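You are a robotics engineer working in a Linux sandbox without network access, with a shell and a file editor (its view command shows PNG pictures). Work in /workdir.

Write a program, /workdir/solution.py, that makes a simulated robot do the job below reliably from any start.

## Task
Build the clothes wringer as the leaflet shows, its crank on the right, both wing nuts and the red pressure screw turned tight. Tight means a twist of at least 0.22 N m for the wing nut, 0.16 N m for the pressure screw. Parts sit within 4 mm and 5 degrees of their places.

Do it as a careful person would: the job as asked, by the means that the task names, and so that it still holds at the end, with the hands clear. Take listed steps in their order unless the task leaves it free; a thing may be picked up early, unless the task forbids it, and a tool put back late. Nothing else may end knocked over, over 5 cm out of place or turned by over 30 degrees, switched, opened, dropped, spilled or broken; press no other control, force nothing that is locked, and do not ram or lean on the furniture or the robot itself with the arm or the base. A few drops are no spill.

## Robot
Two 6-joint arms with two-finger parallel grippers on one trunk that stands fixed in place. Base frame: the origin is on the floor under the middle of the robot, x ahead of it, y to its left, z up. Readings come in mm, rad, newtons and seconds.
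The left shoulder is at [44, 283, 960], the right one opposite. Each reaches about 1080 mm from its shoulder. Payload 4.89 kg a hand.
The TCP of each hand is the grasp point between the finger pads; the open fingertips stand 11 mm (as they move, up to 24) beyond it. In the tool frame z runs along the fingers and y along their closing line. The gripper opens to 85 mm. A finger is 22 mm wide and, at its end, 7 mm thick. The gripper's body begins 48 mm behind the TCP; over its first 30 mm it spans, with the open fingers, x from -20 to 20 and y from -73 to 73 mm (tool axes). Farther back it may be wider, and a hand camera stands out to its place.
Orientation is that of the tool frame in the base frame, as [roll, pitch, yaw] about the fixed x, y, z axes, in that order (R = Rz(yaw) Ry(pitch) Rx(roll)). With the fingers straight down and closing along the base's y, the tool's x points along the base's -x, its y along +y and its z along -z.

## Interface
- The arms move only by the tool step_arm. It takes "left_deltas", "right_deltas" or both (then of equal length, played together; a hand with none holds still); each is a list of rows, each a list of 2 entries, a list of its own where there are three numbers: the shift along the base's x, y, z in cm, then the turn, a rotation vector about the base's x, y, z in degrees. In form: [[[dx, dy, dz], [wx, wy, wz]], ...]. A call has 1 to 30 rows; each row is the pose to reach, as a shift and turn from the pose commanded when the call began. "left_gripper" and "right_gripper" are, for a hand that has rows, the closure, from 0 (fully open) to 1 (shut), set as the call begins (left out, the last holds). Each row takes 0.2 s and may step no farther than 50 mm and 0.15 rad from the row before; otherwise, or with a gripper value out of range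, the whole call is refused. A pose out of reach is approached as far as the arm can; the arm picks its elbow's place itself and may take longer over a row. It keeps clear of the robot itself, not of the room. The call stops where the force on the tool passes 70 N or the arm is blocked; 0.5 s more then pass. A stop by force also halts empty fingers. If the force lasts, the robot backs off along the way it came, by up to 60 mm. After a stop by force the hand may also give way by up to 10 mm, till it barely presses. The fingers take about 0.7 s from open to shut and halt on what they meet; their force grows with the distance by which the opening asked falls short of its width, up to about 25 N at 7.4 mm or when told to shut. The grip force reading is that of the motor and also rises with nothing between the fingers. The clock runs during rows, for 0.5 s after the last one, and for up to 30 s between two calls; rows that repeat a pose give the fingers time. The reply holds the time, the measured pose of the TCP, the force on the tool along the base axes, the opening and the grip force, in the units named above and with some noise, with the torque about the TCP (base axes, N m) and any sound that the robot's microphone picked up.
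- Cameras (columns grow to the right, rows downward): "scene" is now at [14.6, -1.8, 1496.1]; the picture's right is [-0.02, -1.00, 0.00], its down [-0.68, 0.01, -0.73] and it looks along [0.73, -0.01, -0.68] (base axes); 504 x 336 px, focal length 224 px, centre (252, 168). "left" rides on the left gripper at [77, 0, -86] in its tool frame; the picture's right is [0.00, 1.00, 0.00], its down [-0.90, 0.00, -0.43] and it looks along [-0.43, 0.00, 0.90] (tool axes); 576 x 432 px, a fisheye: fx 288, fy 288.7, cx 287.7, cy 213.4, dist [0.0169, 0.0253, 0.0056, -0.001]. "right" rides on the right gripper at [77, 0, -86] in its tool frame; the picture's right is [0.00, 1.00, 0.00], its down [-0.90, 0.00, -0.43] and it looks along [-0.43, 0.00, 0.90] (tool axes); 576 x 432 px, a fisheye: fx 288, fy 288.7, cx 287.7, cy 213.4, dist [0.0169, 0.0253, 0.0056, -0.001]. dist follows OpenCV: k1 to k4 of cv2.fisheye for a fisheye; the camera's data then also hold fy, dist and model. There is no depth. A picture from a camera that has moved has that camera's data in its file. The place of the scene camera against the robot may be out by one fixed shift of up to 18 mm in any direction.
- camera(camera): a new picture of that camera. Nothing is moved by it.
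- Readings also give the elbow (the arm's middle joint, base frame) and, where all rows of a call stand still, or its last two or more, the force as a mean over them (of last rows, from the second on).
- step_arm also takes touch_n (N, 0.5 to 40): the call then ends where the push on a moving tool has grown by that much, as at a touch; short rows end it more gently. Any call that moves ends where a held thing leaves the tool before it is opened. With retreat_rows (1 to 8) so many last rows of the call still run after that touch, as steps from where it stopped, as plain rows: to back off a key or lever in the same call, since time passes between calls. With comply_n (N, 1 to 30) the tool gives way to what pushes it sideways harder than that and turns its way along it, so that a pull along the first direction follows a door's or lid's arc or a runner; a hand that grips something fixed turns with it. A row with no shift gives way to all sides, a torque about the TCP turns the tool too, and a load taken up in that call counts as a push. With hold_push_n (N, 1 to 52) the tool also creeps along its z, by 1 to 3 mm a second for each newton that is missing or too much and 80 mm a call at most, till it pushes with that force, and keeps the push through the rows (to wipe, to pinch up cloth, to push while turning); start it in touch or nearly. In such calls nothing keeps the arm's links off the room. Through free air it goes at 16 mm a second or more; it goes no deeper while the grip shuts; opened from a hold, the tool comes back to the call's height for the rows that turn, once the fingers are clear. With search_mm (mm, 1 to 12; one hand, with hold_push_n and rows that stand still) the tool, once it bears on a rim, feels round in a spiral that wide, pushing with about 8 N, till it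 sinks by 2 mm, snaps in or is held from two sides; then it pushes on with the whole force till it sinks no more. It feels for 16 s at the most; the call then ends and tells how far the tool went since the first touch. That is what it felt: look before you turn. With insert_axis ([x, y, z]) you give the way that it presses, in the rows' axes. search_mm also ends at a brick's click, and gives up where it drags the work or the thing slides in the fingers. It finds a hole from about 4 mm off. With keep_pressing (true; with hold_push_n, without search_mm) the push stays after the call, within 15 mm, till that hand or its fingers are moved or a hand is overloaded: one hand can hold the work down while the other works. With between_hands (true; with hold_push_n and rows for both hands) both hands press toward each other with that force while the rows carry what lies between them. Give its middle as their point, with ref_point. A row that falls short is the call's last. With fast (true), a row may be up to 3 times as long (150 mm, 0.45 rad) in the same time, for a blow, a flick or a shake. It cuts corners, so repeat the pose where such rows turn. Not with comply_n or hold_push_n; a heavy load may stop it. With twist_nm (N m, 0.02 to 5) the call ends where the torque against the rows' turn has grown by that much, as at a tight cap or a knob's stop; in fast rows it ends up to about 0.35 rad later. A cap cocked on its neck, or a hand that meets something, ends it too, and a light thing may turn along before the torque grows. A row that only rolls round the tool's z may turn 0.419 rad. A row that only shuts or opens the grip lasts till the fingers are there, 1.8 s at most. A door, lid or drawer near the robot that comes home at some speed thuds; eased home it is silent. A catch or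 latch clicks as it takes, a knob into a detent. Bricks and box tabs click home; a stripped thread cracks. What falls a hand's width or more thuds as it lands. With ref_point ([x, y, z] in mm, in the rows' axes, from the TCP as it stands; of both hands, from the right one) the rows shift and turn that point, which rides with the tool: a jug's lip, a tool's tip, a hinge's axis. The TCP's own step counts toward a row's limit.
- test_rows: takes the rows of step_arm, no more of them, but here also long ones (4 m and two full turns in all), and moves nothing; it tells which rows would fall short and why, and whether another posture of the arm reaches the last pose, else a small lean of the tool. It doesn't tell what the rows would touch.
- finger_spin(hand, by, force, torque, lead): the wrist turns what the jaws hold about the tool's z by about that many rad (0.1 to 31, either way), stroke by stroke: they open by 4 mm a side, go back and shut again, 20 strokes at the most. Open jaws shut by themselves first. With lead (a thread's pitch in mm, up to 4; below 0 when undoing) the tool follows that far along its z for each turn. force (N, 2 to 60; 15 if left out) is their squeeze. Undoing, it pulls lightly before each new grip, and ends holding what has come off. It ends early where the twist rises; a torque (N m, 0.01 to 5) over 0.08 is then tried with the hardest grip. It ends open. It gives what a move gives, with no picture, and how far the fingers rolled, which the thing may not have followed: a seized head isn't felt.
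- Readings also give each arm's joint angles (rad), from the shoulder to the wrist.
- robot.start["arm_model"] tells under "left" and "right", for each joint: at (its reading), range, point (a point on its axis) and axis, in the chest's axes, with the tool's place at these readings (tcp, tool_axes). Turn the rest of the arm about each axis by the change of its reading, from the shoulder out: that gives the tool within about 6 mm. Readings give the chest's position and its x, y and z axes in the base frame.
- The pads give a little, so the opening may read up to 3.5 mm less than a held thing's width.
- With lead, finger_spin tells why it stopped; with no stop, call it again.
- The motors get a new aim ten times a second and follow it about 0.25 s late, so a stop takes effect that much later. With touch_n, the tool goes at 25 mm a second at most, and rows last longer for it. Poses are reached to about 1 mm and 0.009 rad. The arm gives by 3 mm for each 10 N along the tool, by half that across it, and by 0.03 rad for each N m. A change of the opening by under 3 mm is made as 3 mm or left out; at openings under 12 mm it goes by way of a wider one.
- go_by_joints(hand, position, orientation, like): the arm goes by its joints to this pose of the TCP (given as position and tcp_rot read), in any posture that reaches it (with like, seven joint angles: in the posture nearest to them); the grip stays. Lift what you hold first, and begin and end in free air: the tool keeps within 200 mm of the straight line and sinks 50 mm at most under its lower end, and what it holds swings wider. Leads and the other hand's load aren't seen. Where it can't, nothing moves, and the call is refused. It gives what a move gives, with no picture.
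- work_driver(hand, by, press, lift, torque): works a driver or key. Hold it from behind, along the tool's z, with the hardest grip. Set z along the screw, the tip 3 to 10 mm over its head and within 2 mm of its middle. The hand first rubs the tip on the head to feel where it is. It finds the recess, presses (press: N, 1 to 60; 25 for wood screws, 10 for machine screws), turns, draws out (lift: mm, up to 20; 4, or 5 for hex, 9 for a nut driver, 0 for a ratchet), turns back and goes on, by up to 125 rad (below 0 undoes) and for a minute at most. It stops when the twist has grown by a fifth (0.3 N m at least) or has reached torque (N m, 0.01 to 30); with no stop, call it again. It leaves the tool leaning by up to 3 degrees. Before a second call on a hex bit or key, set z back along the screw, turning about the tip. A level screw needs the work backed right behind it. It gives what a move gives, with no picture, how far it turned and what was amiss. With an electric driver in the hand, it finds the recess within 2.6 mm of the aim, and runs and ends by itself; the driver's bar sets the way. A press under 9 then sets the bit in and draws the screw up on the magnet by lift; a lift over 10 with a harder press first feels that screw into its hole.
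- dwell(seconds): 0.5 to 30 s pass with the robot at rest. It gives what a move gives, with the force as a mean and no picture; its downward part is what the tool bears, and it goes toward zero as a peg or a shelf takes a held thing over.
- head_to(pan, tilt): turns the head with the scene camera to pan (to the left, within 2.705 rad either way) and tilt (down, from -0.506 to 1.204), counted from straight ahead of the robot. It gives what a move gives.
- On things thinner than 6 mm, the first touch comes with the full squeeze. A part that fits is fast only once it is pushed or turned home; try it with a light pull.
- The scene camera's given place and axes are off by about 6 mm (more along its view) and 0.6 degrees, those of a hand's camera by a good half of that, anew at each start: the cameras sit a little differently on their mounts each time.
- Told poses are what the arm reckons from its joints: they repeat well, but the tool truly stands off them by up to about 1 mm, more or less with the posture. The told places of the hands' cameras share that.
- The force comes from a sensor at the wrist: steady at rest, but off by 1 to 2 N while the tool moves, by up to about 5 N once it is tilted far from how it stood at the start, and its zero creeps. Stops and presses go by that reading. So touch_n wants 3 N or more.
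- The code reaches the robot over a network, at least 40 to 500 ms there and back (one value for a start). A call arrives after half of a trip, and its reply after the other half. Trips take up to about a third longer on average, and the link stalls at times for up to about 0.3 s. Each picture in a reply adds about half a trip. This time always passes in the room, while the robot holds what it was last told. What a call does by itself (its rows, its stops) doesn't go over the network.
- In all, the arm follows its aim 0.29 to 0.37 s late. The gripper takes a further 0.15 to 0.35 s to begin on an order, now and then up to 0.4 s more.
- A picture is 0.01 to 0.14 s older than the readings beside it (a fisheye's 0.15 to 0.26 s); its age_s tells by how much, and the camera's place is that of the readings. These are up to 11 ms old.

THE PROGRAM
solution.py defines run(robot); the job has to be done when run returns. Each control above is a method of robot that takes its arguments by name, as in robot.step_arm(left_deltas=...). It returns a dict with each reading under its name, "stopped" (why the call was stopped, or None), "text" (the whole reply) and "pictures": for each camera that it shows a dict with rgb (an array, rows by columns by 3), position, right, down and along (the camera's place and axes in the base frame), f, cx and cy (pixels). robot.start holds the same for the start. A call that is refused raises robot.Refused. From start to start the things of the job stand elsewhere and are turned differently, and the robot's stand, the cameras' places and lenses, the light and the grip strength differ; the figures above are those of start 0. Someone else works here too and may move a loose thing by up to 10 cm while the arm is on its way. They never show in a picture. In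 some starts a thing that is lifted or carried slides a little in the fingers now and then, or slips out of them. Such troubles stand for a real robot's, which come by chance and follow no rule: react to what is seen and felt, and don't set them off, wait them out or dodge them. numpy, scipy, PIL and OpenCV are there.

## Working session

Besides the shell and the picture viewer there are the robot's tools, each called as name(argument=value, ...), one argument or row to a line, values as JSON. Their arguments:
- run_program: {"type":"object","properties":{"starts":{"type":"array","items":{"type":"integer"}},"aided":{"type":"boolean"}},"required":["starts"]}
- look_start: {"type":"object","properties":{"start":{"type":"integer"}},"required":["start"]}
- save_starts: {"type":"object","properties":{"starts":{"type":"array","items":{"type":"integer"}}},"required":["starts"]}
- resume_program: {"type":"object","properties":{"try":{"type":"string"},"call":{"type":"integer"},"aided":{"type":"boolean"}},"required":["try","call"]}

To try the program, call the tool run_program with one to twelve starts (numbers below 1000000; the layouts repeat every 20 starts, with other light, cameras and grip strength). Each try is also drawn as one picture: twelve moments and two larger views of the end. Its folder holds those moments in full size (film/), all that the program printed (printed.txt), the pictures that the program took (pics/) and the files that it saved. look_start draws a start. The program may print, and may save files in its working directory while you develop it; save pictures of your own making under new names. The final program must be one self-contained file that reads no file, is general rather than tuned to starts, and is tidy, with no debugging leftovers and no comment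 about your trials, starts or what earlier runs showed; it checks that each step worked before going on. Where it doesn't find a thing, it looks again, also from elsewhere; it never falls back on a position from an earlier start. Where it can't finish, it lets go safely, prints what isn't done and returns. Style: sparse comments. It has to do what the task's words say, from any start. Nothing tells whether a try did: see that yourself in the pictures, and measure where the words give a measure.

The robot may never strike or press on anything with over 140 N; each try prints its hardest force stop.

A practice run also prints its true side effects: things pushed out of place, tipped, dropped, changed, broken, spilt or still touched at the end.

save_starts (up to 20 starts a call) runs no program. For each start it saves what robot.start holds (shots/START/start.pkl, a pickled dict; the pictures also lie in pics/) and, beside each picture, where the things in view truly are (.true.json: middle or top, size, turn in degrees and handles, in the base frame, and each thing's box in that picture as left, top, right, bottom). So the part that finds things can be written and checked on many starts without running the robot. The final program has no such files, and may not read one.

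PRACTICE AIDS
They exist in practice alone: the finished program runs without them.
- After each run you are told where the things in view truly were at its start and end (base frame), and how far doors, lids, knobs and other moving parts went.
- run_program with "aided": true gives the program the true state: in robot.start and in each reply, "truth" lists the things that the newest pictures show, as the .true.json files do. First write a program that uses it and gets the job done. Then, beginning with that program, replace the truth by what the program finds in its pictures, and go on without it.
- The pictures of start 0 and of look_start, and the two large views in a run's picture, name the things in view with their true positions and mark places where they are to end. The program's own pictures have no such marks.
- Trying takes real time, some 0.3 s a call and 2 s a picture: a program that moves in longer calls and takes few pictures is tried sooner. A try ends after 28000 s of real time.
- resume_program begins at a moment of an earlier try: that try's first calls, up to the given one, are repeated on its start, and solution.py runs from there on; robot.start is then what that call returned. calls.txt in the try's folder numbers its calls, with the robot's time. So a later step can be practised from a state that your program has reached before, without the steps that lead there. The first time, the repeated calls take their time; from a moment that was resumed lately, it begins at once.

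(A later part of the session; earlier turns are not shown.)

```bash
cd /workdir; cat src/e_kinds.py src/e_search.py
```

```text
# ---------------------------------------------------------------- the kinds of parts

Grasp = namedtuple("Grasp", "T width cost")
Thread = namedtuple("Thread", "core span level pitch tight travel lead")
UPRIGHT = [np.eye(4)]
EITHER_WAY = [np.eye(4), rz(180)]
ANY_SIDE = [np.eye(4), rx(180), rx(90), ry(90)]
RUBBER = Shape([rod(0, [(-78, 19), (78, 19)])], 50)
HANDLE = Shape([box((-25, 25), (-6, 6), (39.5, 51.5)), rod(2, [(35, 9), (53, 9)])], 50)


class Kind:
    """rests: the attitudes in which it lies; steady: in how many of them it may be put down.
    twins: poses in its own axes that leave it looking the same.
    holds: the ways to pinch it. stances: the poses about its seat in which it may be let go, with their costs.
    way: the offsets from the seat by which it comes in, the nearest first. base: the part that holds its seat.
    painted: the piece that has the colour. trim: other pieces, with their colours.
    square: whether the pads square it up. spot: where it is pressed home."""

    def __init__(self, name, shape, colour, rests=UPRIGHT, seats=(), twins=EITHER_WAY, painted=None, holds=(),
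                 stances=((np.eye(4), 0),), way=(), thread=None, base=None, trim=(), steady=1, square=False, spot=None):
        self.name, self.shape, self.colour, self.rests, self.seats, self.twins = name, shape, colour, rests, seats, twins
        self.painted, self.holds, self.way, self.thread = painted or shape, holds, np.array(way, float), thread
        self.stances = [(T @ twin, cost) for T, cost in stances for twin in twins]
        self.long, self.base, self.trim, self.steady = bool(shape.half.max() > 50), base, trim, steady
        self.axle, self.square, self.spot = EX * (painted is RUBBER) + EZ * bool(thread), square, spot

    @cached_property
    def grasps(self):
        grasps = []
        for hold in self.holds:
            some = list(pinches(*hold))
            hands = carried([grasp.T for grasp in some], hand_spheres(round(some[0].width) + 5))
            grasps += itertools.compress(some, clearance(hands, [(self.shape, np.eye(4))], 2) > 1.2)
        return grasps


def pinches(closing, width, spots, depths, asides=(0,), cost=0.0):
    """Grasps from all round the closing axis. spots: x, y, z and cost; depths: how far the fingertips pass them."""
    z = unit(np.cross(closing, EY if closing[0] else EX))
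    for lean, flip in itertools.product(range(0, 360, 15), (0, 180)):
        R = turn(closing, lean) @ pose(R=np.c_[np.cross(closing, z), closing, z]) @ rz(flip)
        for spot, depth, aside in itertools.product(spots, depths, asides):
            yield Grasp(shift(*spot[:3]) @ R @ shift(aside, 0, depth - fingertip(width)), width,
                        cost + spot[3] + (max(depths) - depth) / 8 + abs(aside) / 12 + 0.5 * abs(np.sin(np.radians(2 * lean))))


def tiptoe(lean, width):
    """The pose of a hand that leans by so many degrees and touches the origin with the lower corners of its fingers."""
    return shift(z=6) @ ry(-lean) @ DOWN @ shift(-5, 0, 6 - fingertip(width))


def snatches(shape, T):
    """Rough grasps from above, on whatever of a lying part comes between the pads."""
    points = place(T, shape.points)
    for yaw, lean, aside, height in itertools.product(range(0, 360, 15), (0, -25, 25), range(-16, 17, 4), (1.5, 4, 7, 11)):
        middle = place(shift(*points.mean(0)) @ rz(yaw), (aside, 0, 0))
        tips = shift(*middle[:2], points[:, 2].min() + height + abs(lean) / 10) @ rz(yaw) @ ry(lean) @ DOWN
        between = place(inv(tips), points)
        between = between[(np.abs(between[:, 0]) < 10.5) & (between[:, 2] < -1)]
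        if len(between) < 20:
            continue
        low, high = between[:, 1].min(), between[:, 1].max()
        a, b = (between[np.abs(between[:, 1] - y) < 0.8][:, ::2] for y in (low, high))
        skew = np.linalg.norm(np.max([a.min(0) - b.max(0), b.min(0) - a.max(0), [0, 0]], 0)) / (high - low + 0.1)
        bite = min(np.minimum(11 - np.abs(side[:, 0]), -side[:, 1]).max() for side in (a, b))
        if 3 < high - low < 62 and skew < 0.25 and bite > 1.5:
            tool = tips @ shift(0, (low + high) / 2, -fingertip(high - low))
            yield Grasp(inv(T) @ tool, high - low, 8 * skew + 6 / bite + abs(lean) / 50)


def spread_along(y, z, reach, balance=0):
    return [(x, y, z, abs(x - balance) / 30) for x in np.linspace(-reach, reach, 7)]


def rocked(half_width, rolls, rises):
    return [(shift(z=rise + half_width * abs(np.sin(np.radians(roll)))) @ rx(roll), (roll / 12) ** 2 + rise / 4)
            for roll in rolls for rise in rises]


def bearing_holds(z):
    spot, depths, asides = [(0, 0, z, 0)], (-5, -2, 1, 4, 8), (-7, 0, 7)
    return [(EX, 25.2, spot, depths, asides), (EY, 25.7, spot, depths[2:], asides, 1), (EZ, 2 * z, spot, depths[2:], asides, 1)]


def rises(*heights):
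    return np.outer(heights, EZ)


ANY_YAW = [(rz(yaw), 0) for yaw in range(0, 180, 15)]
STAND = Kind("frame", FRAME, None)
PAN = Kind("drip pan", pan_shape(), "slate", [np.eye(4), rx(180)], [shift(z=20) @ rz(90)],
           holds=[(EY, 57.5, spread_along(0, 14.5, 66), (4.5, 6.5, 9))], stances=rocked(26.5, (0, -8, 8, -15, 15), (0, 3)),
           way=[(0, 0, 14), (-90, 0, 105)])
WOOD = Kind("wooden bearing", bearing_shape(0, 11.8, 17.9, 22, 5.45, 9.9), "walnut", ANY_SIDE,
            [shift(0, s * POST_Y, SLOT_FLOOR) @ rz(90) for s in (1, -1)], holds=bearing_holds(11), way=rises(113, 155),
            steady=4, square=True)
CRANK = Kind("crank roller", roller_shape(True), "white", [rx(-90), rx(90)], [shift(z=86) @ rz(-90)], UPRIGHT, RUBBER,
             [(rx(roll)[:3, 1], 38, spread_along(0, 0, 60, 25)[1:], (5, 12)) for roll in range(0, 180, 20)],
             [(rx(roll), (roll / 40) ** 2) for roll in range(-90, 91, 10)], rises(101, 160),
             trim=[(Shape([CRANK_ARM], 50), "red")])
ROLLER = Kind("plain roller", roller_shape(False), "white", seats=[shift(z=124) @ rz(90)], painted=RUBBER,
              holds=[(EY, 38, spread_along(0, 0, 60), (5, 12))], stances=[(rx(roll), 0) for roll in range(0, 360, 15)],
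              way=rises(63, 122))
BRASS = Kind("brass bearing", bearing_shape(28, 10.2, 3.9, 0, 6, 9.4), "brass", ANY_SIDE,
             [shift(0, s * POST_Y, 118) @ rz(90) for s in (1, -1)], holds=bearing_holds(14), way=rises(65, 107),
             steady=4, square=True)
SPRING = Kind("leaf spring", spring_shape(), "navy", [np.eye(4), rx(90), rx(180)], [shift(z=146) @ rz(90)],
              holds=[(EY, 14.8, [(0, 0, 19.7, 0)], (5, 10)), (EZ, 7.5, [(0, 0, 19.7, 0)], (4, 9)),
                     (EY, 13.4, [(s * x, 0, z, x / 25) for x, z in ((30, 18), (48, 15), (66, 10)) for s in (1, -1)], (4, 8))],
              stances=rocked(12, (0, -10, 10, -20, 20), (0,)), way=rises(37, 98))
BAR = Kind("top bar", bar_shape(), "pale", [np.eye(4), rx(90), rx(180)], [shift(z=POST_TOP) @ rz(90)],
           holds=[(EY, 48, spread_along(0, 10, 84), (3, 7, 11)), (EZ, 20, spread_along(0, 10, 75), (-12, -8, -2))],
           way=rises(38, 72))
NUT = Kind("wing nut", nut_shape(), "steel", [rx(115), np.eye(4), rx(160), rx(90), ry(17) @ rx(90), ry(-17) @ rx(90)],
           [shift(-s * STUD_X, s * POST_Y, STUD_TOP - 6) for s in (1, -1)],
           holds=[(EX, 38, [(0, 0, 13, 0)], (2.5, 3.3, 4.2, 7), (-7.5, -6, 0, 6, 7.5), 1),
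                  (EY, 4, [(0, 0, 16, 0)], (3, 5, 14), (-6, 0, 6)), (EZ, 8.9, [(0, 0, 4.15, 0)], (-3.6,), (-4, 0, 4), 0.5)],
           stances=ANY_YAW, way=rises(10, 35), thread=Thread(15, 38, -4, 1.0, 0.22, 5.5, 25), steady=3)
SCREW = Kind("pressure screw", screw_shape(), "red", [rx(90), np.eye(4)], [shift(z=POST_TOP + 3)], painted=HANDLE,
             holds=[(EX, 50, [(0, 0, 45.5, 0)], (3, 5, 8), (-6, 0, 6), 1), (EY, 18, [(0, 0, 45, 0)], (5, 9))],
             stances=ANY_YAW, way=rises(21, 48), thread=Thread(18, 50, 27, 1.5, 0.16, 7.5, 13), base=BAR)
FEED = Kind("feed board", feed_shape(), "pale", [np.eye(4), rx(90), rx(-165)], [shift(-46.3, 0, 94) @ rz(-90)], UPRIGHT,
            holds=[(EY, 45.4, spread_along(-0.3, 4.4, 84), (2.5, 5, 8)), (EY, 10.5, spread_along(-17.7, 15, 93), (2, 4.5), (0,), 0.5),
                   (unit((0, 10.5, 20.4)), 23, spread_along(-17.7, 10.2, 75), (5, 9), (0,), 0.5)],
            way=[(0, 0, 22), (-40, 0, 40)], spot=(0, 4.3, 8.7))
LEAFLET = [PAN, WOOD, CRANK, ROLLER, BRASS, SPRING, BAR, NUT, SCREW, FEED]


# ---------------------------------------------------------------- finding things

# For each colour, the middle and the spread of its tints.
TINTS = {"board": ((0.01, 0.01, -0.03), (0.035, 0.05, 0.2)), "shade": ((-0.05, -0.05, -0.55), (0.05, 0.08, 0.35)),
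         "table": ((-0.39, -0.25, 0.4), (0.035, 0.035, 0.3)), "pale": ((-0.04, 0.04, 0.38), (0.04, 0.06, 0.17)),
         "walnut": ((0.14, -0.02, -0.7), (0.09, 0.12, 0.45)), "brass": ((0.03, 0.7, -0.45), (0.13, 0.28, 0.5)),
         "red": ((0.67, -0.25, -0.25), (0.15, 0.1, 0.4)), "steel": ((-0.22, -0.31, 0.1), (0.055, 0.07, 0.45)),
         "white": ((-0.22, -0.27, 0.68), (0.03, 0.04, 0.15)), "slate": ((-0.29, -0.36, -0.18), (0.04, 0.05, 0.22)),
         "navy": ((-0.31, -0.48, -0.75), (0.07, 0.1, 0.4)), "green": ((-0.68, -0.12, -0.4), (0.13, 0.06, 0.3))}
SNUG = (1.5, 1.5, 1.5, 0.03, 0.03, 0.03)


def colour_map(view, board, colour):
    """For each pixel, the chance in 255 that it shows this colour; None where the view shows too little of the board."""
    if view.colours is None:
        view.colours, tints = {}, view.tints(board)
        if tints is not None:
            likely = {name: (1 + (((tints - np.float32(middle)) / np.float32(spread)) ** 2).sum(2) / 4) ** -3.5
                      / np.float32(np.prod(spread)) for name, (middle, spread) in TINTS.items()}
            total, greys = sum(likely.values()) + 0.3, likely["white"] + likely["slate"] + likely["navy"]
            view.colours = {name: np.uint8(255 * np.minimum(likely[name] / (total - greys * (name == "steel")), 1)) for name in TINTS}
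    return view.colours.get(colour)


def match(kind, T, views, board, others, shifts=np.zeros((1, 3))):
    """How well the part's edges and outline agree with the pictures at T, for each of the shifts."""
    total, weight, back = np.zeros(len(shifts)), 1e-6, inv(T)
    for view in views:
        index, points, pixels, normals = view.edges_of(kind.shape, T, others)
        trust = len(index) / (len(index) + 12)
        some = slice(None, None, len(index) // 90 + 1)
        index, points, pixels, normals = index[some], points[some], pixels[some], normals[some]
        if len(index) < 8:
            continue
        moved = view.project(points + shifts[:, None])
        doubled = np.c_[normals[:, 0] ** 2 - normals[:, 1] ** 2, 2 * normals[:, 0] * normals[:, 1]]
        score = (sample(view.flow, moved) * doubled).sum(2) @ kind.shape.shares[index] / kind.shape.shares[index].sum()
        if board is not None and colour_map(view, board, kind.colour) is not None:
            aside = np.vstack([-2.5 * normals, 2.5 * normals])
            ends, eye = place(back, view.eye + view.rays(np.tile(pixels, (2, 1)) + aside)), place(back, view.eye)
            outer = ~kind.shape.blocks(eye, ends, True)
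            for painted, colour in [(kind.painted, kind.colour), *kind.trim]:
                inner = painted.blocks(eye, ends, True)
                contrast = inner / (inner.sum() + 2) - outer / (outer.sum() + 2)
                score += sample(colour_map(view, board, colour), np.tile(moved, (1, 2, 1)) + aside) @ contrast / 510
        nearness = trust / np.linalg.norm(points.mean(0) - view.eye)
        total, weight = total + nearness * trust * score, weight + nearness
    return total / weight


def leanings(middle, board):
    """Level, and tipped over the edges of the board that are near."""
    x, y, _ = place(inv(board), middle)
    edges = [(x - BOARD_FRONT, -EX), (105 - x, EX), (390 - y, EY), (390 + y, -EY)]
    near = [board[:3, :3] @ out for inward, out in edges if -32 < inward < 8]
    return [np.eye(4)] + [turn(np.cross(EZ, out), degrees) for out in near for degrees in (12, 25)]


def sunken(kind, T, board):
    """How far a part at this pose reaches into the board or the table."""
    points = place(inv(board) @ T, kind.shape.points)
    on_board = (points[:, 0] > BOARD_FRONT + 1.5) & (points[:, 0] < 105) & (np.abs(points[:, 1]) < 388.5)
    return np.max(np.where(on_board, 0, -BOARD_THICKNESS) - points[:, 2])


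def resting(kind, R, middle, board):
    """The pose with this attitude that has its middle over the given point and lies on the board or the table."""
    T = pose(np.zeros(3), R[:3, :3])
    T[:3, 3] = middle - place(T, kind.painted.middle)
    return shift(z=sunken(kind, T, board)) @ T


def refine(kind, T, views, others=(), reaches=(5, 3, 2, 1.5), spread=(6, 6, 6, 0.12, 0.12, 0.2)):
    body = Body(kind.shape, T, spread)
    fit([body], [view.but() for view in views], others, reaches)
    return body


def footprint(shape, T, points):
    """Which of the points lie straight under or over the shape."""
    middle, back = place(T, shape.middle), inv(T)
    under = np.abs(points - middle)[:, :2].max(1) < np.linalg.norm(shape.half)
    under[under] = shape.blocks(place(back, middle + 1e4 * EZ), place(back, points[under]), True)
    return under


def mosaic(views, board, grid, colours):
    """How much of these colours the pictures show at the points of the grid; near and steep views count most."""
    total, weight = np.zeros(len(grid)), 0.02
    for view in views:
        if colour_map(view, board, colours[0]) is not None:
            sight, pixels = view.eye - grid, view.project(grid)
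            w = (300 * sight[:, 2] / (sight * sight).sum(1)) ** 2 * sample(view.clear, pixels / 4 - 0.4) * view.inside(pixels)
            total, weight = total + w * sum(sample(colour_map(view, board, c), pixels) for c in colours) / 255, weight + w
    return np.float32(total / weight)


def headings(kind, rest, step):
    return range(0, 180 if len(kind.twins) > 1 and abs(rest[2, 2]) > 0.99 else 360, step)


def seeds(kind, views, board, known, empty):
    """Yields the likeliest places and headings of a part, from the pictures laid over each other on the table."""
    step = 3
    xs, ys = np.arange(-320, 200, step), np.arange(-620, 620, step)
    grid = place(board, box(xs, ys, [0]))
    taken = np.any([footprint(shape, T, grid) for shape, T in known], 0).reshape(len(xs), -1)
    taken = cv2.dilate(np.float32(taken), np.ones((3, 3)))
    ground = mosaic(views, board, grid, ["board", "shade", "table", "pale"]).reshape(taken.shape)
    ground = np.maximum(ground, 0.8 * taken)
    reach = int(np.linalg.norm(kind.shape.half) / step) + 6
    cells = np.arange(-reach, reach + 1) * step
    mean = lambda image, kernel: cv2.filter2D(image, -1, kernel / kernel.sum(), borderType=cv2.BORDER_REPLICATE)
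    best, labels = np.full(taken.shape, -1.0), np.zeros(taken.shape + (2,))
    for rest, credit in zip(kind.rests[:1 if kind.long and kind is not SPRING else 2], (1, 0.8 if kind.long else 1)):
        lying = rest @ shift(*-kind.painted.middle)
        height = -place(lying, kind.shape.corners)[:, 2].min()
        evidence = mosaic(views, board, grid + height * EZ, [kind.colour]).reshape(taken.shape) * (1 - taken)
        outline = np.float32(footprint(kind.painted, lying, box(cells, cells, [0]))).reshape(len(cells), -1)
        for degrees in headings(kind, rest, 3) if kind is SPRING else range(0, 180, 3 if kind.long else 30):
            inner = cv2.warpAffine(outline, cv2.getRotationMatrix2D((reach, reach), degrees, 1), outline.shape)
            outer = cv2.dilate(inner, np.ones((9, 9))) - cv2.dilate(inner, np.ones((3, 3)))
            stands_out = mean(evidence, inner) - 0.8 * mean(evidence, outer)
            scores = credit * stands_out * np.abs(mean(ground, outer)) ** (0.5 if kind.long else 2)
            labels[scores > best], best = (height, heading(board) + degrees), np.maximum(scores, best)
    while True:
        i, j = np.unravel_index(best.argmax(), best.shape)
        height, yaw = labels[i, j]
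        spot = place(board, (xs[i], ys[j], height))
        if all(np.linalg.norm((spot - other)[:2]) > kind.painted.half[0] / 2 + 8 for other in empty):
            yield best[i, j], spot, yaw
        claim = (4 * kind.painted.half[0] / step, 20) if kind.long else (16, 16)
        cv2.ellipse(best, ((int(j), int(i)), claim, float(heading(board) - yaw + 90)), -1, -1)


def best_views(views, point, others, count):
    views = [view for view in views if view.open_to(point[None] + 12 * EZ, others)[0]]
    return sorted(views, key=lambda view: np.sum((view.eye - point) ** 2) ** 1.5 / max(view.eye[2] - point[2], 1) ** 0.5)[:count]


def polish(kind, T, views, board, others):
    """Fits a part that lies near T; returns how well it then agrees with the pictures, and its pose."""
    body = refine(kind, T, views, others, (6, 3, 2) if kind.long else (3, 2))
    if kind.long:
        shifts = np.outer(np.arange(-24, 25, 1.5), body.T[:3, 0])
        best = shifts[match(kind, body.T, views, board, others, shifts).argmax()]
        body = refine(kind, shift(*best) @ body.T, views, others, (3, 2))
    solid = [(shape, at) for shape, at in others if shape is not FIXTURES]
    buried = clearance(carried(body.T, kind.shape.spheres * (1, 1, 1, 0)), solid, 0)[0] < -4
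    shown, whole = (sum(len(view.edges_of(kind.shape, body.T, hiders)[0]) for view in views) for hiders in (others, ()))
    score = match(kind, body.T, views, board, others)[0] + body.support * body.count / (body.count + 30)
    return score * min(1, 1.5 * shown / max(whole, 1)) - buried, body.T


def slid(kind, T, views, board, others):
    """The pose to which a long part near T has clearly been pushed along its length, or None."""
    near, tried = np.arange(-15, 15, 1.5), []
    for far in range(-90, 91, 30) if kind.long else ():
        scores = match(kind, T @ shift(far), views, board, others, np.outer(near, T[:3, 0])) - np.abs(far + near) / 2000
        tried.append((scores.max(), far + near[scores.argmax()]))
    _, slide = max(tried, default=(0, 0))
    if abs(slide) < 5:
        return None
    bodies = [refine(kind, T @ shift(x), views, others, (3, 2), SNUG) for x in (0, slide)]
    here, there = (body.support + match(kind, body.T, views, board, others)[0] for body in bodies)
    return bodies[1].T if there > here + 0.1 else None


def usual_attitudes(kind, spot, yaw, board):
    """Pairs of a penalty and an attitude in which the part can lie on level ground, and the shifts to try with them."""
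    attitudes, across = [], np.linspace(-7.5, 7.5, 7)
    for k, rest in enumerate(kind.rests):
        if kind.long:
            attitudes += [(0.06 * (k > 0) + abs(roll) / 400, rz(yaw + half) @ rx(roll) @ rest) for half in headings(kind, rest, 180)
                          for roll in ((0,) if kind.painted is RUBBER else (0, -16, 16))]
        else:
            attitudes += [(0.06 * (k > 0), lean @ rz(degrees) @ rest) for lean in leanings(spot, board)
                          for degrees in headings(kind, rest, 15)]
    return attitudes, box(across, across, (-2, 3, 8) if kind.long else (-6, -2, 2))


def odd_attitudes(kind, spot, yaw, board):
    """The same for a part that has fallen, and may be propped up on something."""
    if kind.long:
        across = np.linspace(-14, 14, 9)
        return ([(0, rz(yaw + half) @ ry(pitch) @ rx(roll)) for half in headings(kind, np.eye(4), 180) for pitch in (-12, -6, 0, 6, 12)
                 for roll in range(0, 360, 360 if kind is ROLLER else 22)], box(across, across, (0, 8, 18, 30)))
    across = np.linspace(-7.5, 7.5, 7)
    return [(0, pose(R=R)) for R in Rotation.random(700, 0).as_matrix()], box(across, across, (-2, 3, 9))


def examine(kind, spot, yaw, views, board, others, thorough=False):
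    """Tries the attitudes that a part may have at a spot; returns the best one's score and pose."""
    views, tried = best_views(views, spot, others, 5 if kind.long else 3), []
    attitudes, shifts = (odd_attitudes if thorough else usual_attitudes)(kind, spot, yaw, board)
    for odd, R in attitudes:
        T = resting(kind, R, spot, board)
        aloft = spot[2] - place(T, kind.painted.middle)[2]
        T = shift(z=aloft * (aloft > 35)) @ T
        scores = match(kind, T, views, board, others, shifts)
        tried.append((scores.max() - odd, odd, shift(*shifts[scores.argmax()]) @ T))
    tried.sort(key=lambda t: -t[0])
    fitted = [(odd, *polish(kind, T, views, board, others)) for _, odd, T in tried[:(3 if kind.long else 8) * (1 + thorough)]]
    return max(fitted, key=lambda f: f[1] - 2 * f[0])[1:]


def better(first, second, margin=0.06):
    return second if second[0] > first[0] + margin else first


def identify(kinds, views, board, known, wanted=None, empty=()):
    """Finds parts of one colour anywhere on the table, the wanted kind also in odd attitudes and away from
    the empty places; returns a score and a pose for each."""
    count = len(kinds) + (4 if not kinds[0].long else 1 + (wanted in kinds))
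    spots = list(itertools.islice(seeds(kinds[0], views, board, known, empty if wanted in kinds else ()), count))
    spots = [s for k, s in enumerate(spots) if k < len(kinds) or s[0] > 0.5 * spots[len(kinds) - 1][0]]
    others = known + [(FIXTURES, board)]
    found = {kind: [examine(kind, spot, yaw, views, board, others) for _, spot, yaw in spots] for kind in set(kinds)}
    if wanted in kinds and max(score for score, _ in found[wanted]) < 0.9:
        found[wanted] = [better(usual, examine(wanted, spot, yaw, views, board, others, True))
                         for usual, (_, spot, yaw) in zip(found[wanted], spots)]

    def merit(order):
        middles = [place(found[kind][k][1], kind.painted.middle) for kind, k in zip(kinds, order)]
        twice = len(middles) > 1 and np.linalg.norm(middles[0] - middles[1]) < 15
        return sum(found[kind][k][0] + spots[k][0] for kind, k in zip(kinds, order)) - twice

    return [found[kind][k] for kind, k in zip(kinds, max(itertools.permutations(range(len(spots)), len(kinds)), key=merit))]


def find_frame(views):
    """Finds the frame by its two green posts; returns it as a fitted body."""
    step, up = 5, np.outer(np.arange(60, 175, 14), EZ)
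    xs, ys = np.arange(500, 1150, step), np.arange(-480, 480, step)
    greens = [cv2.GaussianBlur(np.log((view.rgb[..., 1] + 6.0) / (view.rgb[..., 0] + 6.0)), (0, 0), 1.5) for view in views]
    options = []
    for z in range(720, 790, 10):
        feet = box(xs, ys, [z])
        posts = sum(np.clip(sample(np.float32(green), view.project(feet[:, None] + up)), -0.3, 0.8).mean(1)
                    for view, green in zip(views, greens))
        posts = cv2.blur(np.float32(posts).reshape(len(xs), -1), (3, 5))
        posts -= cv2.blur(posts, (15, 15))
        for yaw in range(-40, 41, 2):
            i, j = np.round(place(rz(yaw), (0, POST_Y / step, 0))[:2]).astype(int)
            pairs = np.minimum(np.roll(posts, (i, j), (0, 1)), np.roll(posts, (-i, -j), (0, 1)))
            i, j = np.unravel_index(pairs.argmax(), pairs.shape)
            options.append((pairs.max(), shift(xs[i], ys[j], z) @ rz(yaw)))
    options.sort(key=lambda option: -option[0])
    across, bodies = np.linspace(-15, 15, 11), []
    for _, T in options[:6]:
        shifts = box(across, across, (-12, -6, 0, 6, 12))
        T = shift(*shifts[match(STAND, T, views, None, (), shifts).argmax()]) @ T
        bodies.append(Body(FRAME, T, (10, 10, 10, 0.002, 0.002, 0.1)))
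        fit(bodies[-1:], [view.but(play=(3, 0.006)) for view in views], reaches=(8, 5, 3, 2))
    return max(bodies, key=lambda body: body.support)


def calibrate(frame, views):
    """Finds the frame's pose and each camera's place on its mount, from pictures of the frame and the pads."""
    body = Body(FRAME, frame, (8, 8, 5, 0.002, 0.002, 0.03), views=views)
    mounts, across = {view.name: np.eye(4) for view in views}, np.linspace(-16, 16, 17)
    for view in views:
        shifts = box(across, across, [0]) @ view.T[:3, :3].T
        scores = match(STAND, frame, [view], None, (), shifts) - 0.002 * np.linalg.norm(shifts, axis=1)
        view.T = shift(*-shifts[scores.argmax()]) @ view.T
    for play, reaches in (((5, 0.004), (4, 3)), ((1, 0.002), (4, 3)), ((0.4, 0.001), (6, 4, 3)), ((0.4, 0.001), (2, 1.5))):
        pads = []
        for view in views:
            view.play = play
            if play[0] < 1:
                bare = view.but(T=view.rest, blockers=[], play=(1e-3, 1e-6))
                pads.append(Body(pads_shape(view.width), view.tool, [0.15] * 3 + [1e-3] * 3, views=[bare]))
        found = fit([body] + pads, views + [pad.views[0] for pad in pads], reaches=reaches, mounts=True)
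        mounts = {name: mounts[name] @ found[name] for name in mounts}
        for view in views:
            view.rest = view.rest @ found[view.name]
    return body, mounts
```

```bash
cd /workdir; ls runs | tail -30; awk '$1>=600 && $1<=800' runs/025_start50/log.txt | grep -v "^[0-9]* [0-9]*s   " | cut -c1-230 | head -70
```

```text
021_start32
021_start33
022_start31
023_start41
023_start42
023_start44
023_start45
023_start46
023_start47
023_start48
023_start50
023_start51
023_start57
023_start59
024_start42
024_start43
024_start44
024_start45
024_start46
024_start47
024_start49
024_start50
024_start53
024_start56
024_start57
024_start59
025_start44
025_start47
025_start50
025_start56
604 1864s grip 25.50 25.20 (-0.7 1.3 2.6)
606 1866s measure 0.24 226.15 (2.8 1.2 0.6 0.0 -0.6 0.0) (0.4 0.6 0.4) #46
607 1867s plan wooden bearing board (9.1 left 29.1)
616 1891s close wooden bearing 1.00 (2.7 0.6) (-125.9 -8.4 -1.9) 0.21
616 1891s plan wooden bearing board (10.2 left 29.8)
619 1930s pregrasp 0.28 245.02 (-2.2 -0.1 1.2 0.1 -0.1 -0.2) #47
625 1938s grip 25.20 25.20 (-0.5 1.4 3.2)
627 1940s measure 0.29 165.93 (3.6 0.8 -1.2 -0.0 17.3 0.0) (0.7 1.2 0.5) #48
628 1941s plan wooden bearing board (9.3 left 29.8)
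638 1985s close wooden bearing 0.98 (5.0 0.8) (-125.5 -8.7 -1.7) 0.80
638 1985s plan wooden bearing board (10.1 left 29.4)
641 2024s pregrasp 0.30 246.04 (-2.0 -0.8 0.8 -0.3 0.0 0.3) #49
647 2032s grip 25.50 25.20 (-0.7 1.5 3.1)
649 2034s measure 0.35 167.76 (3.7 1.0 -2.7 -0.0 17.2 0.0) (0.6 1.0 0.4) #50
650 2035s plan wooden bearing board (9.5 left 28.8)
660 2082s close wooden bearing 0.98 (6.5 1.3) (-124.3 -11.1 -1.7) 1.01
660 2082s plan wooden bearing board (10.2 left 44.1)
663 2121s pregrasp 0.19 235.66 (-0.6 -1.8 0.4 -0.1 0.5 -2.3) #51
663 2121s setback the part is no longer where it was T663:(-113 -90 9)/31.0 663:(-123 -11 9)/31.0
668 2134s close wooden bearing 0.96 (1.6 0.3) (-124.7 -11.0 -1.3) 1.03
668 2134s plan wooden bearing board (10.4 left 29.0)
671 2173s pregrasp 0.31 246.04 (-1.4 -0.9 0.6 0.0 0.2 0.7) #52
677 2182s grip 25.50 25.20 (-0.1 1.5 3.8)
679 2183s measure 0.33 165.93 (3.4 1.3 -3.1 -0.0 17.0 0.0) (0.6 0.9 0.4) #53
680 2185s plan wooden bearing board (9.8 left 28.7)
690 2230s close wooden bearing 0.97 (7.4 1.0) (-124.1 -11.7 -2.0) 0.64
690 2230s plan wooden bearing board (10.5 left 29.4)
693 2269s pregrasp 0.28 183.97 (-1.7 0.4 0.0 2.9 1.3 -0.2) #54
699 2279s grip 25.50 25.20 (-0.9 1.6 3.4)
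701 2280s measure 0.27 182.30 (-0.3 0.5 1.0 0.0 1.2 0.0) (0.2 0.3 1.1) #55
702 2282s plan wooden bearing board (9.1 left 29.3)
711 2306s close wooden bearing 0.92 (0.6 0.9) (-125.5 -5.7 -1.9) 0.80
711 2306s plan wooden bearing board (10.1 left 29.2)
714 2345s pregrasp 0.29 246.04 (-2.2 -0.6 1.2 -0.8 0.2 0.1) #56
720 2354s grip 25.20 25.20 (-0.9 1.7 3.2)
722 2355s measure 0.33 165.93 (3.6 1.0 -2.3 0.0 17.1 0.0) (0.6 1.0 0.4) #57
723 2357s plan wooden bearing board (9.8 left 28.9)
733 2400s close wooden bearing 0.96 (6.6 0.4) (-124.3 -11.2 -1.7) 0.57
733 2400s plan wooden bearing board (10.4 left 29.5)
736 2440s pregrasp 0.30 181.92 (-1.6 0.3 0.0 2.3 1.1 -0.6) #58
742 2448s grip 25.20 25.20 (-1.2 1.7 2.8)
744 2450s measure 0.30 161.65 (0.5 0.6 0.4 0.0 0.6 0.0) (0.2 0.3 1.0) #59
745 2451s plan wooden bearing board (9.4 left 29.3)
755 2496s close wooden bearing 0.94 (0.2 1.1) (-126.1 -6.1 -1.7) 0.86
755 2496s plan wooden bearing board (10.3 left 29.2)
758 2536s pregrasp 0.28 181.92 (-1.2 0.3 -0.2 1.9 1.1 -0.1) #60
764 2544s grip 25.50 25.20 (-1.3 1.3 2.8)
766 2546s measure 0.26 161.65 (0.3 0.6 0.9 0.0 1.3 -0.0) (0.2 0.3 1.2) #61
767 2547s plan wooden bearing board (9.2 left 28.9)
776 2572s close wooden bearing 1.00 (0.4 1.2) (-125.0 -5.4 -1.9) 0.72
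776 2572s plan wooden bearing board (10.2 left 29.3)
779 2611s pregrasp 0.26 180.94 (-0.8 -0.4 0.2 0.3 -0.1 -0.3) #62
785 2620s grip 25.50 25.20 (-1.6 1.2 2.5)
787 2622s measure 0.27 156.38 (0.2 0.0 -0.4 0.0 0.4 -0.0) (0.4 0.3 1.2) #63
788 2623s plan wooden bearing board (9.3 left 29.3)
798 2649s close wooden bearing 1.06 (1.0 0.8) (-126.4 -5.4 -1.8) 0.94
798 2649s plan wooden bearing board (10.2 left 29.1)
```

```bash
cd /workdir; cat src/c_vision.py; cat tmp/exp1.py
```

```text
# ---------------------------------------------------------------- pictures and model fitting

MOUNT_PLAY = (3, 3, 5, 0.006, 0.006, 0.006)


def structure_tensor(rgb):
    """The colour structure tensor at twice the resolution, relative to the brightness."""
    enlarged = lambda plane: cv2.GaussianBlur(cv2.resize(np.float32(plane), None, fx=2, fy=2, interpolation=cv2.INTER_CUBIC), (0, 0), 1.1)
    light, sums = 0.4 * cv2.blur(enlarged(rgb.mean(2)), (9, 9)) + 50, [0, 0, 0]
    for plane in map(enlarged, cv2.split(rgb)):
        gx, gy = (cv2.Sobel(plane, -1, *k, scale=25) / light for k in ((1, 0), (0, 1)))
        sums = [total + product for total, product in zip(sums, (gx * gx, gx * gy, gy * gy))]
    return np.dstack([np.int16(np.clip(total / 3, -3e4, 3e4)) for total in sums])


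class View:
    """One picture. hands: the opening and pose of its own hand and of the other one.
    play: how far its camera may stand off its reckoned place, rest (mm, rad)."""

    def __init__(self, picture, name, mount, hands):
        axes = np.c_[picture["right"], picture["down"], picture["along"]]
        self.T = self.rest = pose(picture["position"], Rotation.from_matrix(axes).as_matrix()) @ mount
        self.name, self.play, (self.width, self.tool) = name, (0.25, 0.0006), hands[0]
        self.blockers = [(hand_shape(round(width)), T) for width, T in hands]
        self.focal = np.array([picture["f"], picture.get("fy", picture["f"])])
        self.centre = np.array([picture["cx"], picture["cy"]]) - 0.5
        self.lens = picture.get("dist")
        self.rgb = np.ascontiguousarray(picture["rgb"], np.uint8)
        self.size, self.colours, self.tensor = np.array(self.rgb.shape[1::-1]), None, structure_tensor(self.rgb)

    def but(self, **changes):
        twin = copy.copy(self)
        vars(twin).update(changes)
        return twin

    @property
    def eye(self):
        return self.T[:3, 3]

    def bent(self, angle):
        k, a2 = self.lens, angle * angle
        return 1 + a2 * (k[0] + a2 * (k[1] + a2 * (k[2] + a2 * k[3])))

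    def project(self, points):
        p = (points - self.eye) @ self.T[:3, :3]
        if self.lens is None:
            scale = 1 / np.maximum(p[..., 2], 1)
        else:
            r = np.hypot(p[..., 0], p[..., 1]) + 1e-9
            angle = np.minimum(np.arctan2(r, p[..., 2]), 1.5)
            scale = angle * self.bent(angle) / r
        return p[..., :2] * scale[..., None] * self.focal + self.centre

    def rays(self, pixels):
        xy = (np.asarray(pixels, float) - self.centre) / self.focal
        z = np.ones(xy.shape[:-1] + (1,))
        if self.lens is not None:
            angle = r = np.linalg.norm(xy, axis=-1, keepdims=True) + 1e-9
            for _ in range(8):
                angle = r / self.bent(angle)
            xy, z = xy * np.sin(angle) / r, np.cos(angle)
        return unit(np.concatenate([xy, z], -1) @ self.T[:3, :3].T)

    def on_level(self, pixels, z):
        rays = self.rays(pixels)
        return self.eye + rays * (z - self.eye[2]) / np.minimum(rays[..., 2:], -1e-3)

    def inside(self, pixels, margin=4):
        framed = np.all((pixels > margin) & (pixels < self.size - 1 - margin), -1)
        return framed & (np.linalg.norm(pixels - self.centre, axis=-1) < 0.56 * self.size[0])

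    def open_to(self, points, others=()):
        """Which points are in the picture and not hidden by the hands or by the other bodies."""
        free = self.inside(self.project(points))
        for shape, T in self.blockers + list(others):
            if free.any():
                back = inv(T)
                free[free] = ~shape.blocks(place(back, self.eye), place(back, points[free]))
        return free

    @cached_property
    def flow(self):
        """The blurred direction of the edges, as cosine and sine of the doubled angle."""
        xx, xy, yy = cv2.split(np.float32(cv2.resize(self.tensor, self.size, interpolation=cv2.INTER_AREA)))
        return cv2.GaussianBlur(np.dstack([xx - yy, 2 * xy]) / (xx + yy + 80)[..., None], (0, 0), 1.2)

    @cached_property
    def clear(self):
        """A mask, at a quarter of the resolution, of the pixels that no hand covers."""
        rows, columns = np.mgrid[2:self.size[1]:4, 2:self.size[0]:4]
        free = self.open_to(self.eye + 330 * self.rays(np.c_[columns.ravel(), rows.ravel()]))
        return cv2.erode(np.float32(free).reshape(rows.shape), None)

    def tints(self, board):
        """Red against green, green against blue and brightness, all relative to the parts board."""
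        logs = np.log(cv2.GaussianBlur(np.float32(self.rgb), (0, 0), 0.8) + 6)
        spots = place(board, box(np.linspace(-215, 95, 24), np.linspace(-380, 380, 50), [0]))
        pixels = self.project(spots[self.open_to(spots, [(FRAME, board)])])
        if len(pixels) < 20:
            return None
        tints = logs @ np.float32([[1, 0, 0.33], [-1, 1, 0.33], [0, -1, 0.33]])
        return tints - np.median(sample(tints, pixels), 0)

    def edge_strength(self, pixels, normals):
        xx, xy, yy = np.moveaxis(sample(self.tensor, 2 * pixels + 0.5), -1, 0)
        across = xx * normals[..., 0] ** 2 + 2 * xy * normals[..., 0] * normals[..., 1] + yy * normals[..., 1] ** 2
        return np.sqrt(np.maximum(across - 1.5 * (xx + yy - across), 0))

    def edges_of(self, shape, T, others=()):
        """The visible edge points of a body: their index, place, pixel and normal in the picture."""
        index = shape.seen_edges(place(inv(T), self.eye))
        points = place(T, shape.points[index])
        free = self.open_to(points, others)
        index, points = index[free], points[free]
        pixels = self.project(points)
        run = self.project(points + 0.5 * shape.tangents[index] @ T[:3, :3].T) - pixels
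        length = np.linalg.norm(run, axis=1)
        keep = length > 0.3 * 0.5 * self.focal[0] / np.linalg.norm(points - self.eye, axis=1)
        normals = run[keep, ::-1] * (1, -1) / length[keep, None]
        return index[keep], points[keep], pixels[keep], normals


def sample(image, pixels):
    flat = pixels.reshape(-1, 2).astype(np.float32)
    padded = np.pad(flat, ((0, -len(flat) % 256 + 256), (0, 0))).reshape(-1, 256, 2)
    values = cv2.remap(image, padded, None, cv2.INTER_LINEAR, borderMode=cv2.BORDER_REPLICATE)
    return np.float32(values).reshape(len(padded) * 256, -1)[:len(flat)].reshape(pixels.shape[:-1] + image.shape[2:])


def find_edges(view, pixels, normals, reach):
    """For each point, the offset along its normal to the likeliest edge, and that edge's weight."""
    steps = np.arange(-reach - 0.5, reach + 0.6, 0.5)
    g = view.edge_strength(pixels[:, None] + steps[:, None] * normals[:, None], normals[:, None])
    before, here, after = g[:, :-2], g[:, 1:-1], g[:, 2:]
    merit = (here >= before) * (here > after) * here / (here + 12) * np.exp(-(steps[1:-1] / reach) ** 2)
    best = (np.arange(len(g)), merit.argmax(1))
    a, b, c = before[best], here[best], after[best]
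    offsets = steps[1:-1][best[1]] + 0.25 * (a - c) / np.minimum(a - 2 * b + c, -1e-6)
    found = merit[best] > 0
    return np.where(found, offsets, 0), found * b * b / (b * b + 25)


class Body:
    """A shape being fitted. spread: how far it may lie from T (three shifts, three turns), reckoned at the pose about."""

    def __init__(self, shape, T, spread, about=None, views=None, weights=1.0):
        self.shape, self.T, self.prior, self.views, self.shares = shape, T, T, views, shape.shares * weights
        about = shift(*T[:3, 3]) if about is None else about
        lever = np.eye(6)
        lever[:3, 3:] = np.cross(np.eye(3), about[:3, 3] - T[:3, 3]).T
        self.stiffness = np.kron(np.eye(2), about[:3, :3]).T @ lever / np.array(spread, float)[:, None]
        self.support, self.count, self.doubt = 0.0, 0.0, np.full(6, np.inf)


def fit(bodies, views, others=(), reaches=(5, 3, 2, 1.5), mounts=False):
    """Moves the bodies, and within their play the cameras, until the model's edges lie on the pictures' edges."""
    names = sorted({v.name for v in views}) if mounts else []
    count = 6 * (len(bodies) + len(views) + len(names))
    block = lambda k: slice(6 * k, 6 * k + 6)
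    lead, x = 6 * len(bodies), np.zeros(count)
    x[lead:lead + 6 * len(views)] = np.ravel([difference(inv(v.rest) @ v.T, np.eye(4)) for v in views])
    stiff = 1 / np.r_[np.repeat([v.play for v in views], 3), MOUNT_PLAY * len(names)]
    for reach in np.repeat(reaches, 2):
        rows, misses, weights, owners = [], [], [], []
        for j, view in enumerate(views):
            shown = [b for b in bodies if b.views is None or view in b.views]
            for body in shown:
                i = bodies.index(body)
                around = [(b.shape, b.T) for b in shown if b is not body] + list(others)
                index, points, pixels, normals = view.edges_of(body.shape, body.T, around)
                if not len(index):
                    continue
                offsets, weight = find_edges(view, pixels, normals, reach)
                g = np.stack([((view.project(points + 0.1 * e) - pixels) * normals).sum(1) for e in np.eye(3)], 1) / 0.1
                J = np.zeros((len(index), count))
                J[:, block(i)] = np.c_[g, np.cross(points - body.T[:3, 3], g)]
                R = view.T[:3, :3]
                J[:, block(len(bodies) + j)] = -np.c_[g @ R, np.cross(points - view.eye, g) @ R]
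                if mounts:
                    J[:, block(len(bodies) + len(views) + names.index(view.name))] = J[:, block(len(bodies) + j)]
                share = body.shares[index]
                rows.append(J)
                misses.append(offsets)
                weights.append(weight * share)
                owners.append(np.c_[np.full(len(index), i), share])
        if not rows:
            break
        J, miss, weight, owner = np.vstack(rows), np.concatenate(misses), np.concatenate(weights), np.vstack(owners)
        H0, pull = np.zeros((count, count)), np.zeros(count)
        H0[lead:, lead:], pull[lead:] = np.diag(stiff ** 2), -stiff ** 2 * x[lead:]
        for i, body in enumerate(bodies):
            H0[block(i), block(i)] = body.stiffness.T @ body.stiffness
            pull[block(i)] = H0[block(i), block(i)] @ difference(body.prior, body.T)
        d = np.zeros(count)
        for scale in (reach, reach / 2, reach / 3, reach / 3):
            w = weight / (1 + ((miss - J @ d) / scale) ** 2) ** 2
            H = (J.T * w) @ J + H0
            d = np.linalg.solve(H, J.T @ (w * miss) + pull)
        x += d
        doubt = np.sqrt(np.diag(np.linalg.inv(H)))
        for i, body in enumerate(bodies):
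            mine = owner[:, 0] == i
            body.T, body.doubt, body.count = nudged(body.T, d[block(i)]), doubt[block(i)], owner[mine, 1].sum()
            body.support = (weight * np.exp(-((miss - J @ d) / 0.9) ** 2))[mine].sum() / max(body.count, 1)
        for j, view in enumerate(views):
            own = x[block(len(bodies) + j)]
            if mounts:
                own = own + x[block(len(bodies) + len(views) + names.index(view.name))]
            view.T = view.rest @ nudged(np.eye(4), own)
    return {name: nudged(np.eye(4), x[block(len(bodies) + len(views) + k)]) for k, name in enumerate(names)}
def experiment(job):
    seat=FEED.seats[0]; part=job.parts[-1]; NOW[:]='feed board',job
    lower,press=job.lower,job.press
    def truth(tag):
        for a in job.arms: job.view(a)
        note('TRUTH',tag,rel(LAST['feed board'][1]),CALLS[0]-LAST['feed board'][0])
    def logged(p,s):
        truth('before'); r=press(p,s); truth('after'); return r
    job.press=logged
    for trial,off in enumerate(((2.6,0,0),(-2.6,0,0),None)):
        note('=== trial',trial)
        def once(arm,depth):
            job.lower=lower
            if off is None:
                lower(arm,depth-10); arm.grip=inv(arm.T)@shift(z=-10)@arm.load.T; arm.load.T=arm.T@arm.grip
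            else:
                job.settle(arm,shift(*off)@arm.T); lower(arm,depth)
        job.lower=once
        if trial:
            part.seat=None; job.close_look(part); how,plan=Planner(job,part).plan(seat); note('repick',how,plan and plan.cost)
            with suppress(Setback): job.pick(part,plan.first)
        job.persist(job.advance,FEED,seat); truth('end')
    for s in WOOD.seats:
        note('=== wood'); NOW[0]='wooden bearing'; job.persist(job.advance,WOOD,s)
    NOW[0]='wing nut'
    for p in job.parts[9:11]:
        if place(inv(job.board),p.middle)[0]<-225:
            note('=== nut')
            def move():
                if not job.close_look(p): return True
                how,plan=Planner(job,p).plan(NUT.seats[0]); note('plan',how,plan.cost)
                if how=='seat': return True
                job.pick(p,plan.first,how=='aside'); how,plan=Planner(job,p).plan(NUT.seats[0]); note('plan',how,plan.cost); job.put_down(plan.then)
            job.persist(move)
```

```bash
cd /workdir; export OMP_NUM_THREADS=1 OPENBLAS_NUM_THREADS=1; cat dev/sv.py; python3 dev/sv.py 025_start50 52 53 54 55
```

```text
# sv.py run shot[:c] ...  overlay of logged fits (":c" crops round the part)
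import sys; sys.path[:0]=['/workdir/dev']
from ds import *; import dv,tool
KN={k.name:k for k in LEAFLET+[STAND]}
def shots(run):
    S=pickle.load(open(f'/workdir/runs/{run}/shots.pkl','rb'))
    for s in S:
        vs=[]
        for d in s['views']:
            v=View.__new__(View); vars(v).update(d); v.rgb=cv2.imdecode(d['rgb'],1); v.colours=None; v.tensor=structure_tensor(v.rgb)
            v.blockers=[(hand_shape(round(v.width) if k==0 else 85),T) for k,(_,T) in enumerate(d['blockers'])]; vs.append(v)
        s['views']=vs; s['bodies']=[(KN[n].shape,T) for n,T in s['bodies']]
    return S
def full(v,items,sc=1.0):
    im=tool.gam(cv2.resize(v.rgb[...,::-1],None,fx=sc,fy=sc,interpolation=cv2.INTER_CUBIC))
    for sh,T in items:
        for p in v.edges_of(sh,T,[o for o in items if o[1] is not T])[2]: cv2.circle(im,tuple(np.round(((p+.5)*sc-.5)*16).astype(int)),10,(255,0,255),-1,cv2.LINE_AA,4)
    return im
if __name__=='__main__':
    S=shots(sys.argv[1]); ims=[]
    for a in sys.argv[2:]:
        k,*o=a.split(':'); s=S[int(k)]
        for v in s['views']: ims.append(dv.overlay(v,s['bodies'],300,pad=30,dots='n' not in o[0]) if o else full(v,s['bodies'],0.9))
    cv2.imwrite('/workdir/tmp/a.png',tool.grid(ims,3 if max(i.shape[1] for i in ims)>400 else 5))
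```

View /workdir/tmp/a.png

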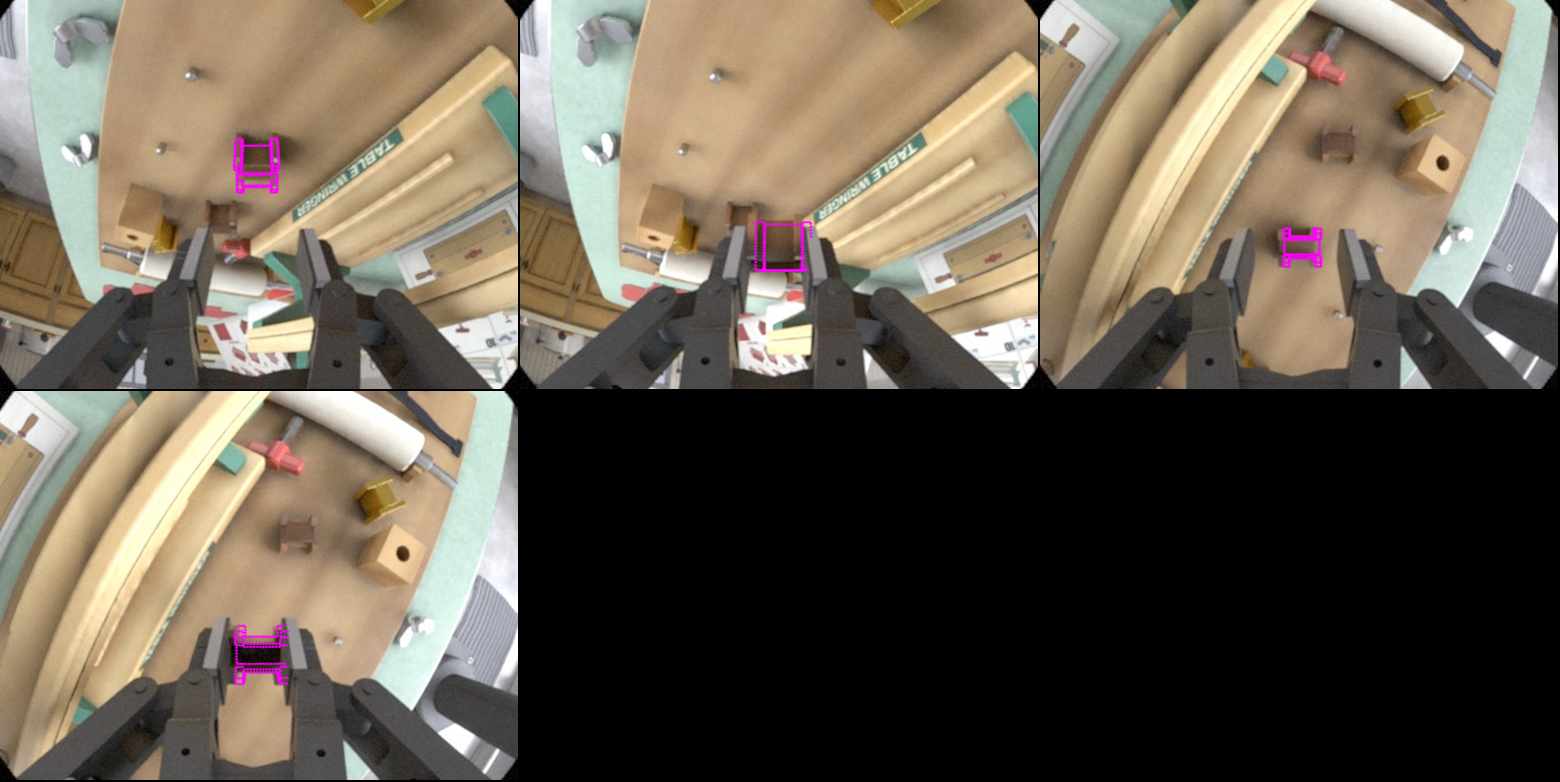

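```bash
cd /workdir; export OMP_NUM_THREADS=1 OPENBLAS_NUM_THREADS=1; python3 dev/sv.py 025_start50 52:c 52:n 53:c 53:n 54:c 54:n 55:c 55:n; grep -n "measure\|pregrasp" runs/024_start50/log.txt | head -12 | cut -c1-200
```

```text
4:33 96s pregrasp 0.61 124.62 (-0.6 -0.2 -2.4 -0.4 -0.2 -0.4) #0
6:41 107s measure 0.63 83.47 (0.9 -0.6 0.6 0.6 0.7 0.8) (0.6 0.3 0.4) #1
8:46 118s measure 0.54 240.84 (-0.5 0.1 0.3 -0.7 -0.2 -0.1) (0.2 0.5 0.3) 0.49 750.71 (0.8 0.4 -0.4 -0.0 0.1 -0.0) #2
12:59 148s measure 0.59 241.19 (6.2 -0.7 0.1 2.8 17.2 -0.5) (0.2 0.5 0.3) 0.51 708.87 (-0.0 0.7 -0.3 -0.0 0.1 -0.0) #3
16:65 166s measure 0.54 264.35 (0.7 0.3 -0.9 1.0 0.1 -0.5) (0.2 0.5 0.2) 0.56 744.90 (-0.6 -0.2 -0.2 -0.0 0.1 -0.0) #4
22:87 214s pregrasp 0.80 124.62 (0.2 0.3 -3.2 0.4 0.4 -0.0) #5
24:95 225s measure 0.68 83.47 (0.9 -0.1 1.3 -0.3 -0.9 0.2) (0.3 0.2 0.4) #6
26:100 237s measure 0.72 174.62 (-0.7 0.4 1.4 -2.6 1.1 -1.1) (0.2 0.3 0.3) 0.52 708.37 (0.7 0.4 -1.4 -0.0 0.1 -0.0) #7
28:106 250s measure 0.68 400.44 (0.3 0.1 -1.1 2.3 0.1 0.5) (0.2 0.2 0.3) 0.55 853.23 (1.0 -0.3 -1.0 0.0 -0.1 -0.1) #8
37:126 317s pregrasp 0.47 235.66 (-0.6 1.0 -1.2 -0.5 -0.2 0.4) #10
39:134 328s measure 0.53 156.86 (0.6 0.1 -0.8 0.9 2.7 0.5) (0.5 0.7 0.2) #11
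41:139 342s measure 0.51 254.20 (1.1 -0.2 -0.3 -0.7 -0.3 0.5) (0.5 0.2 0.2) 0.55 206.44 (0.2 0.2 0.2 0.0 -0.0 0.0) #12
```

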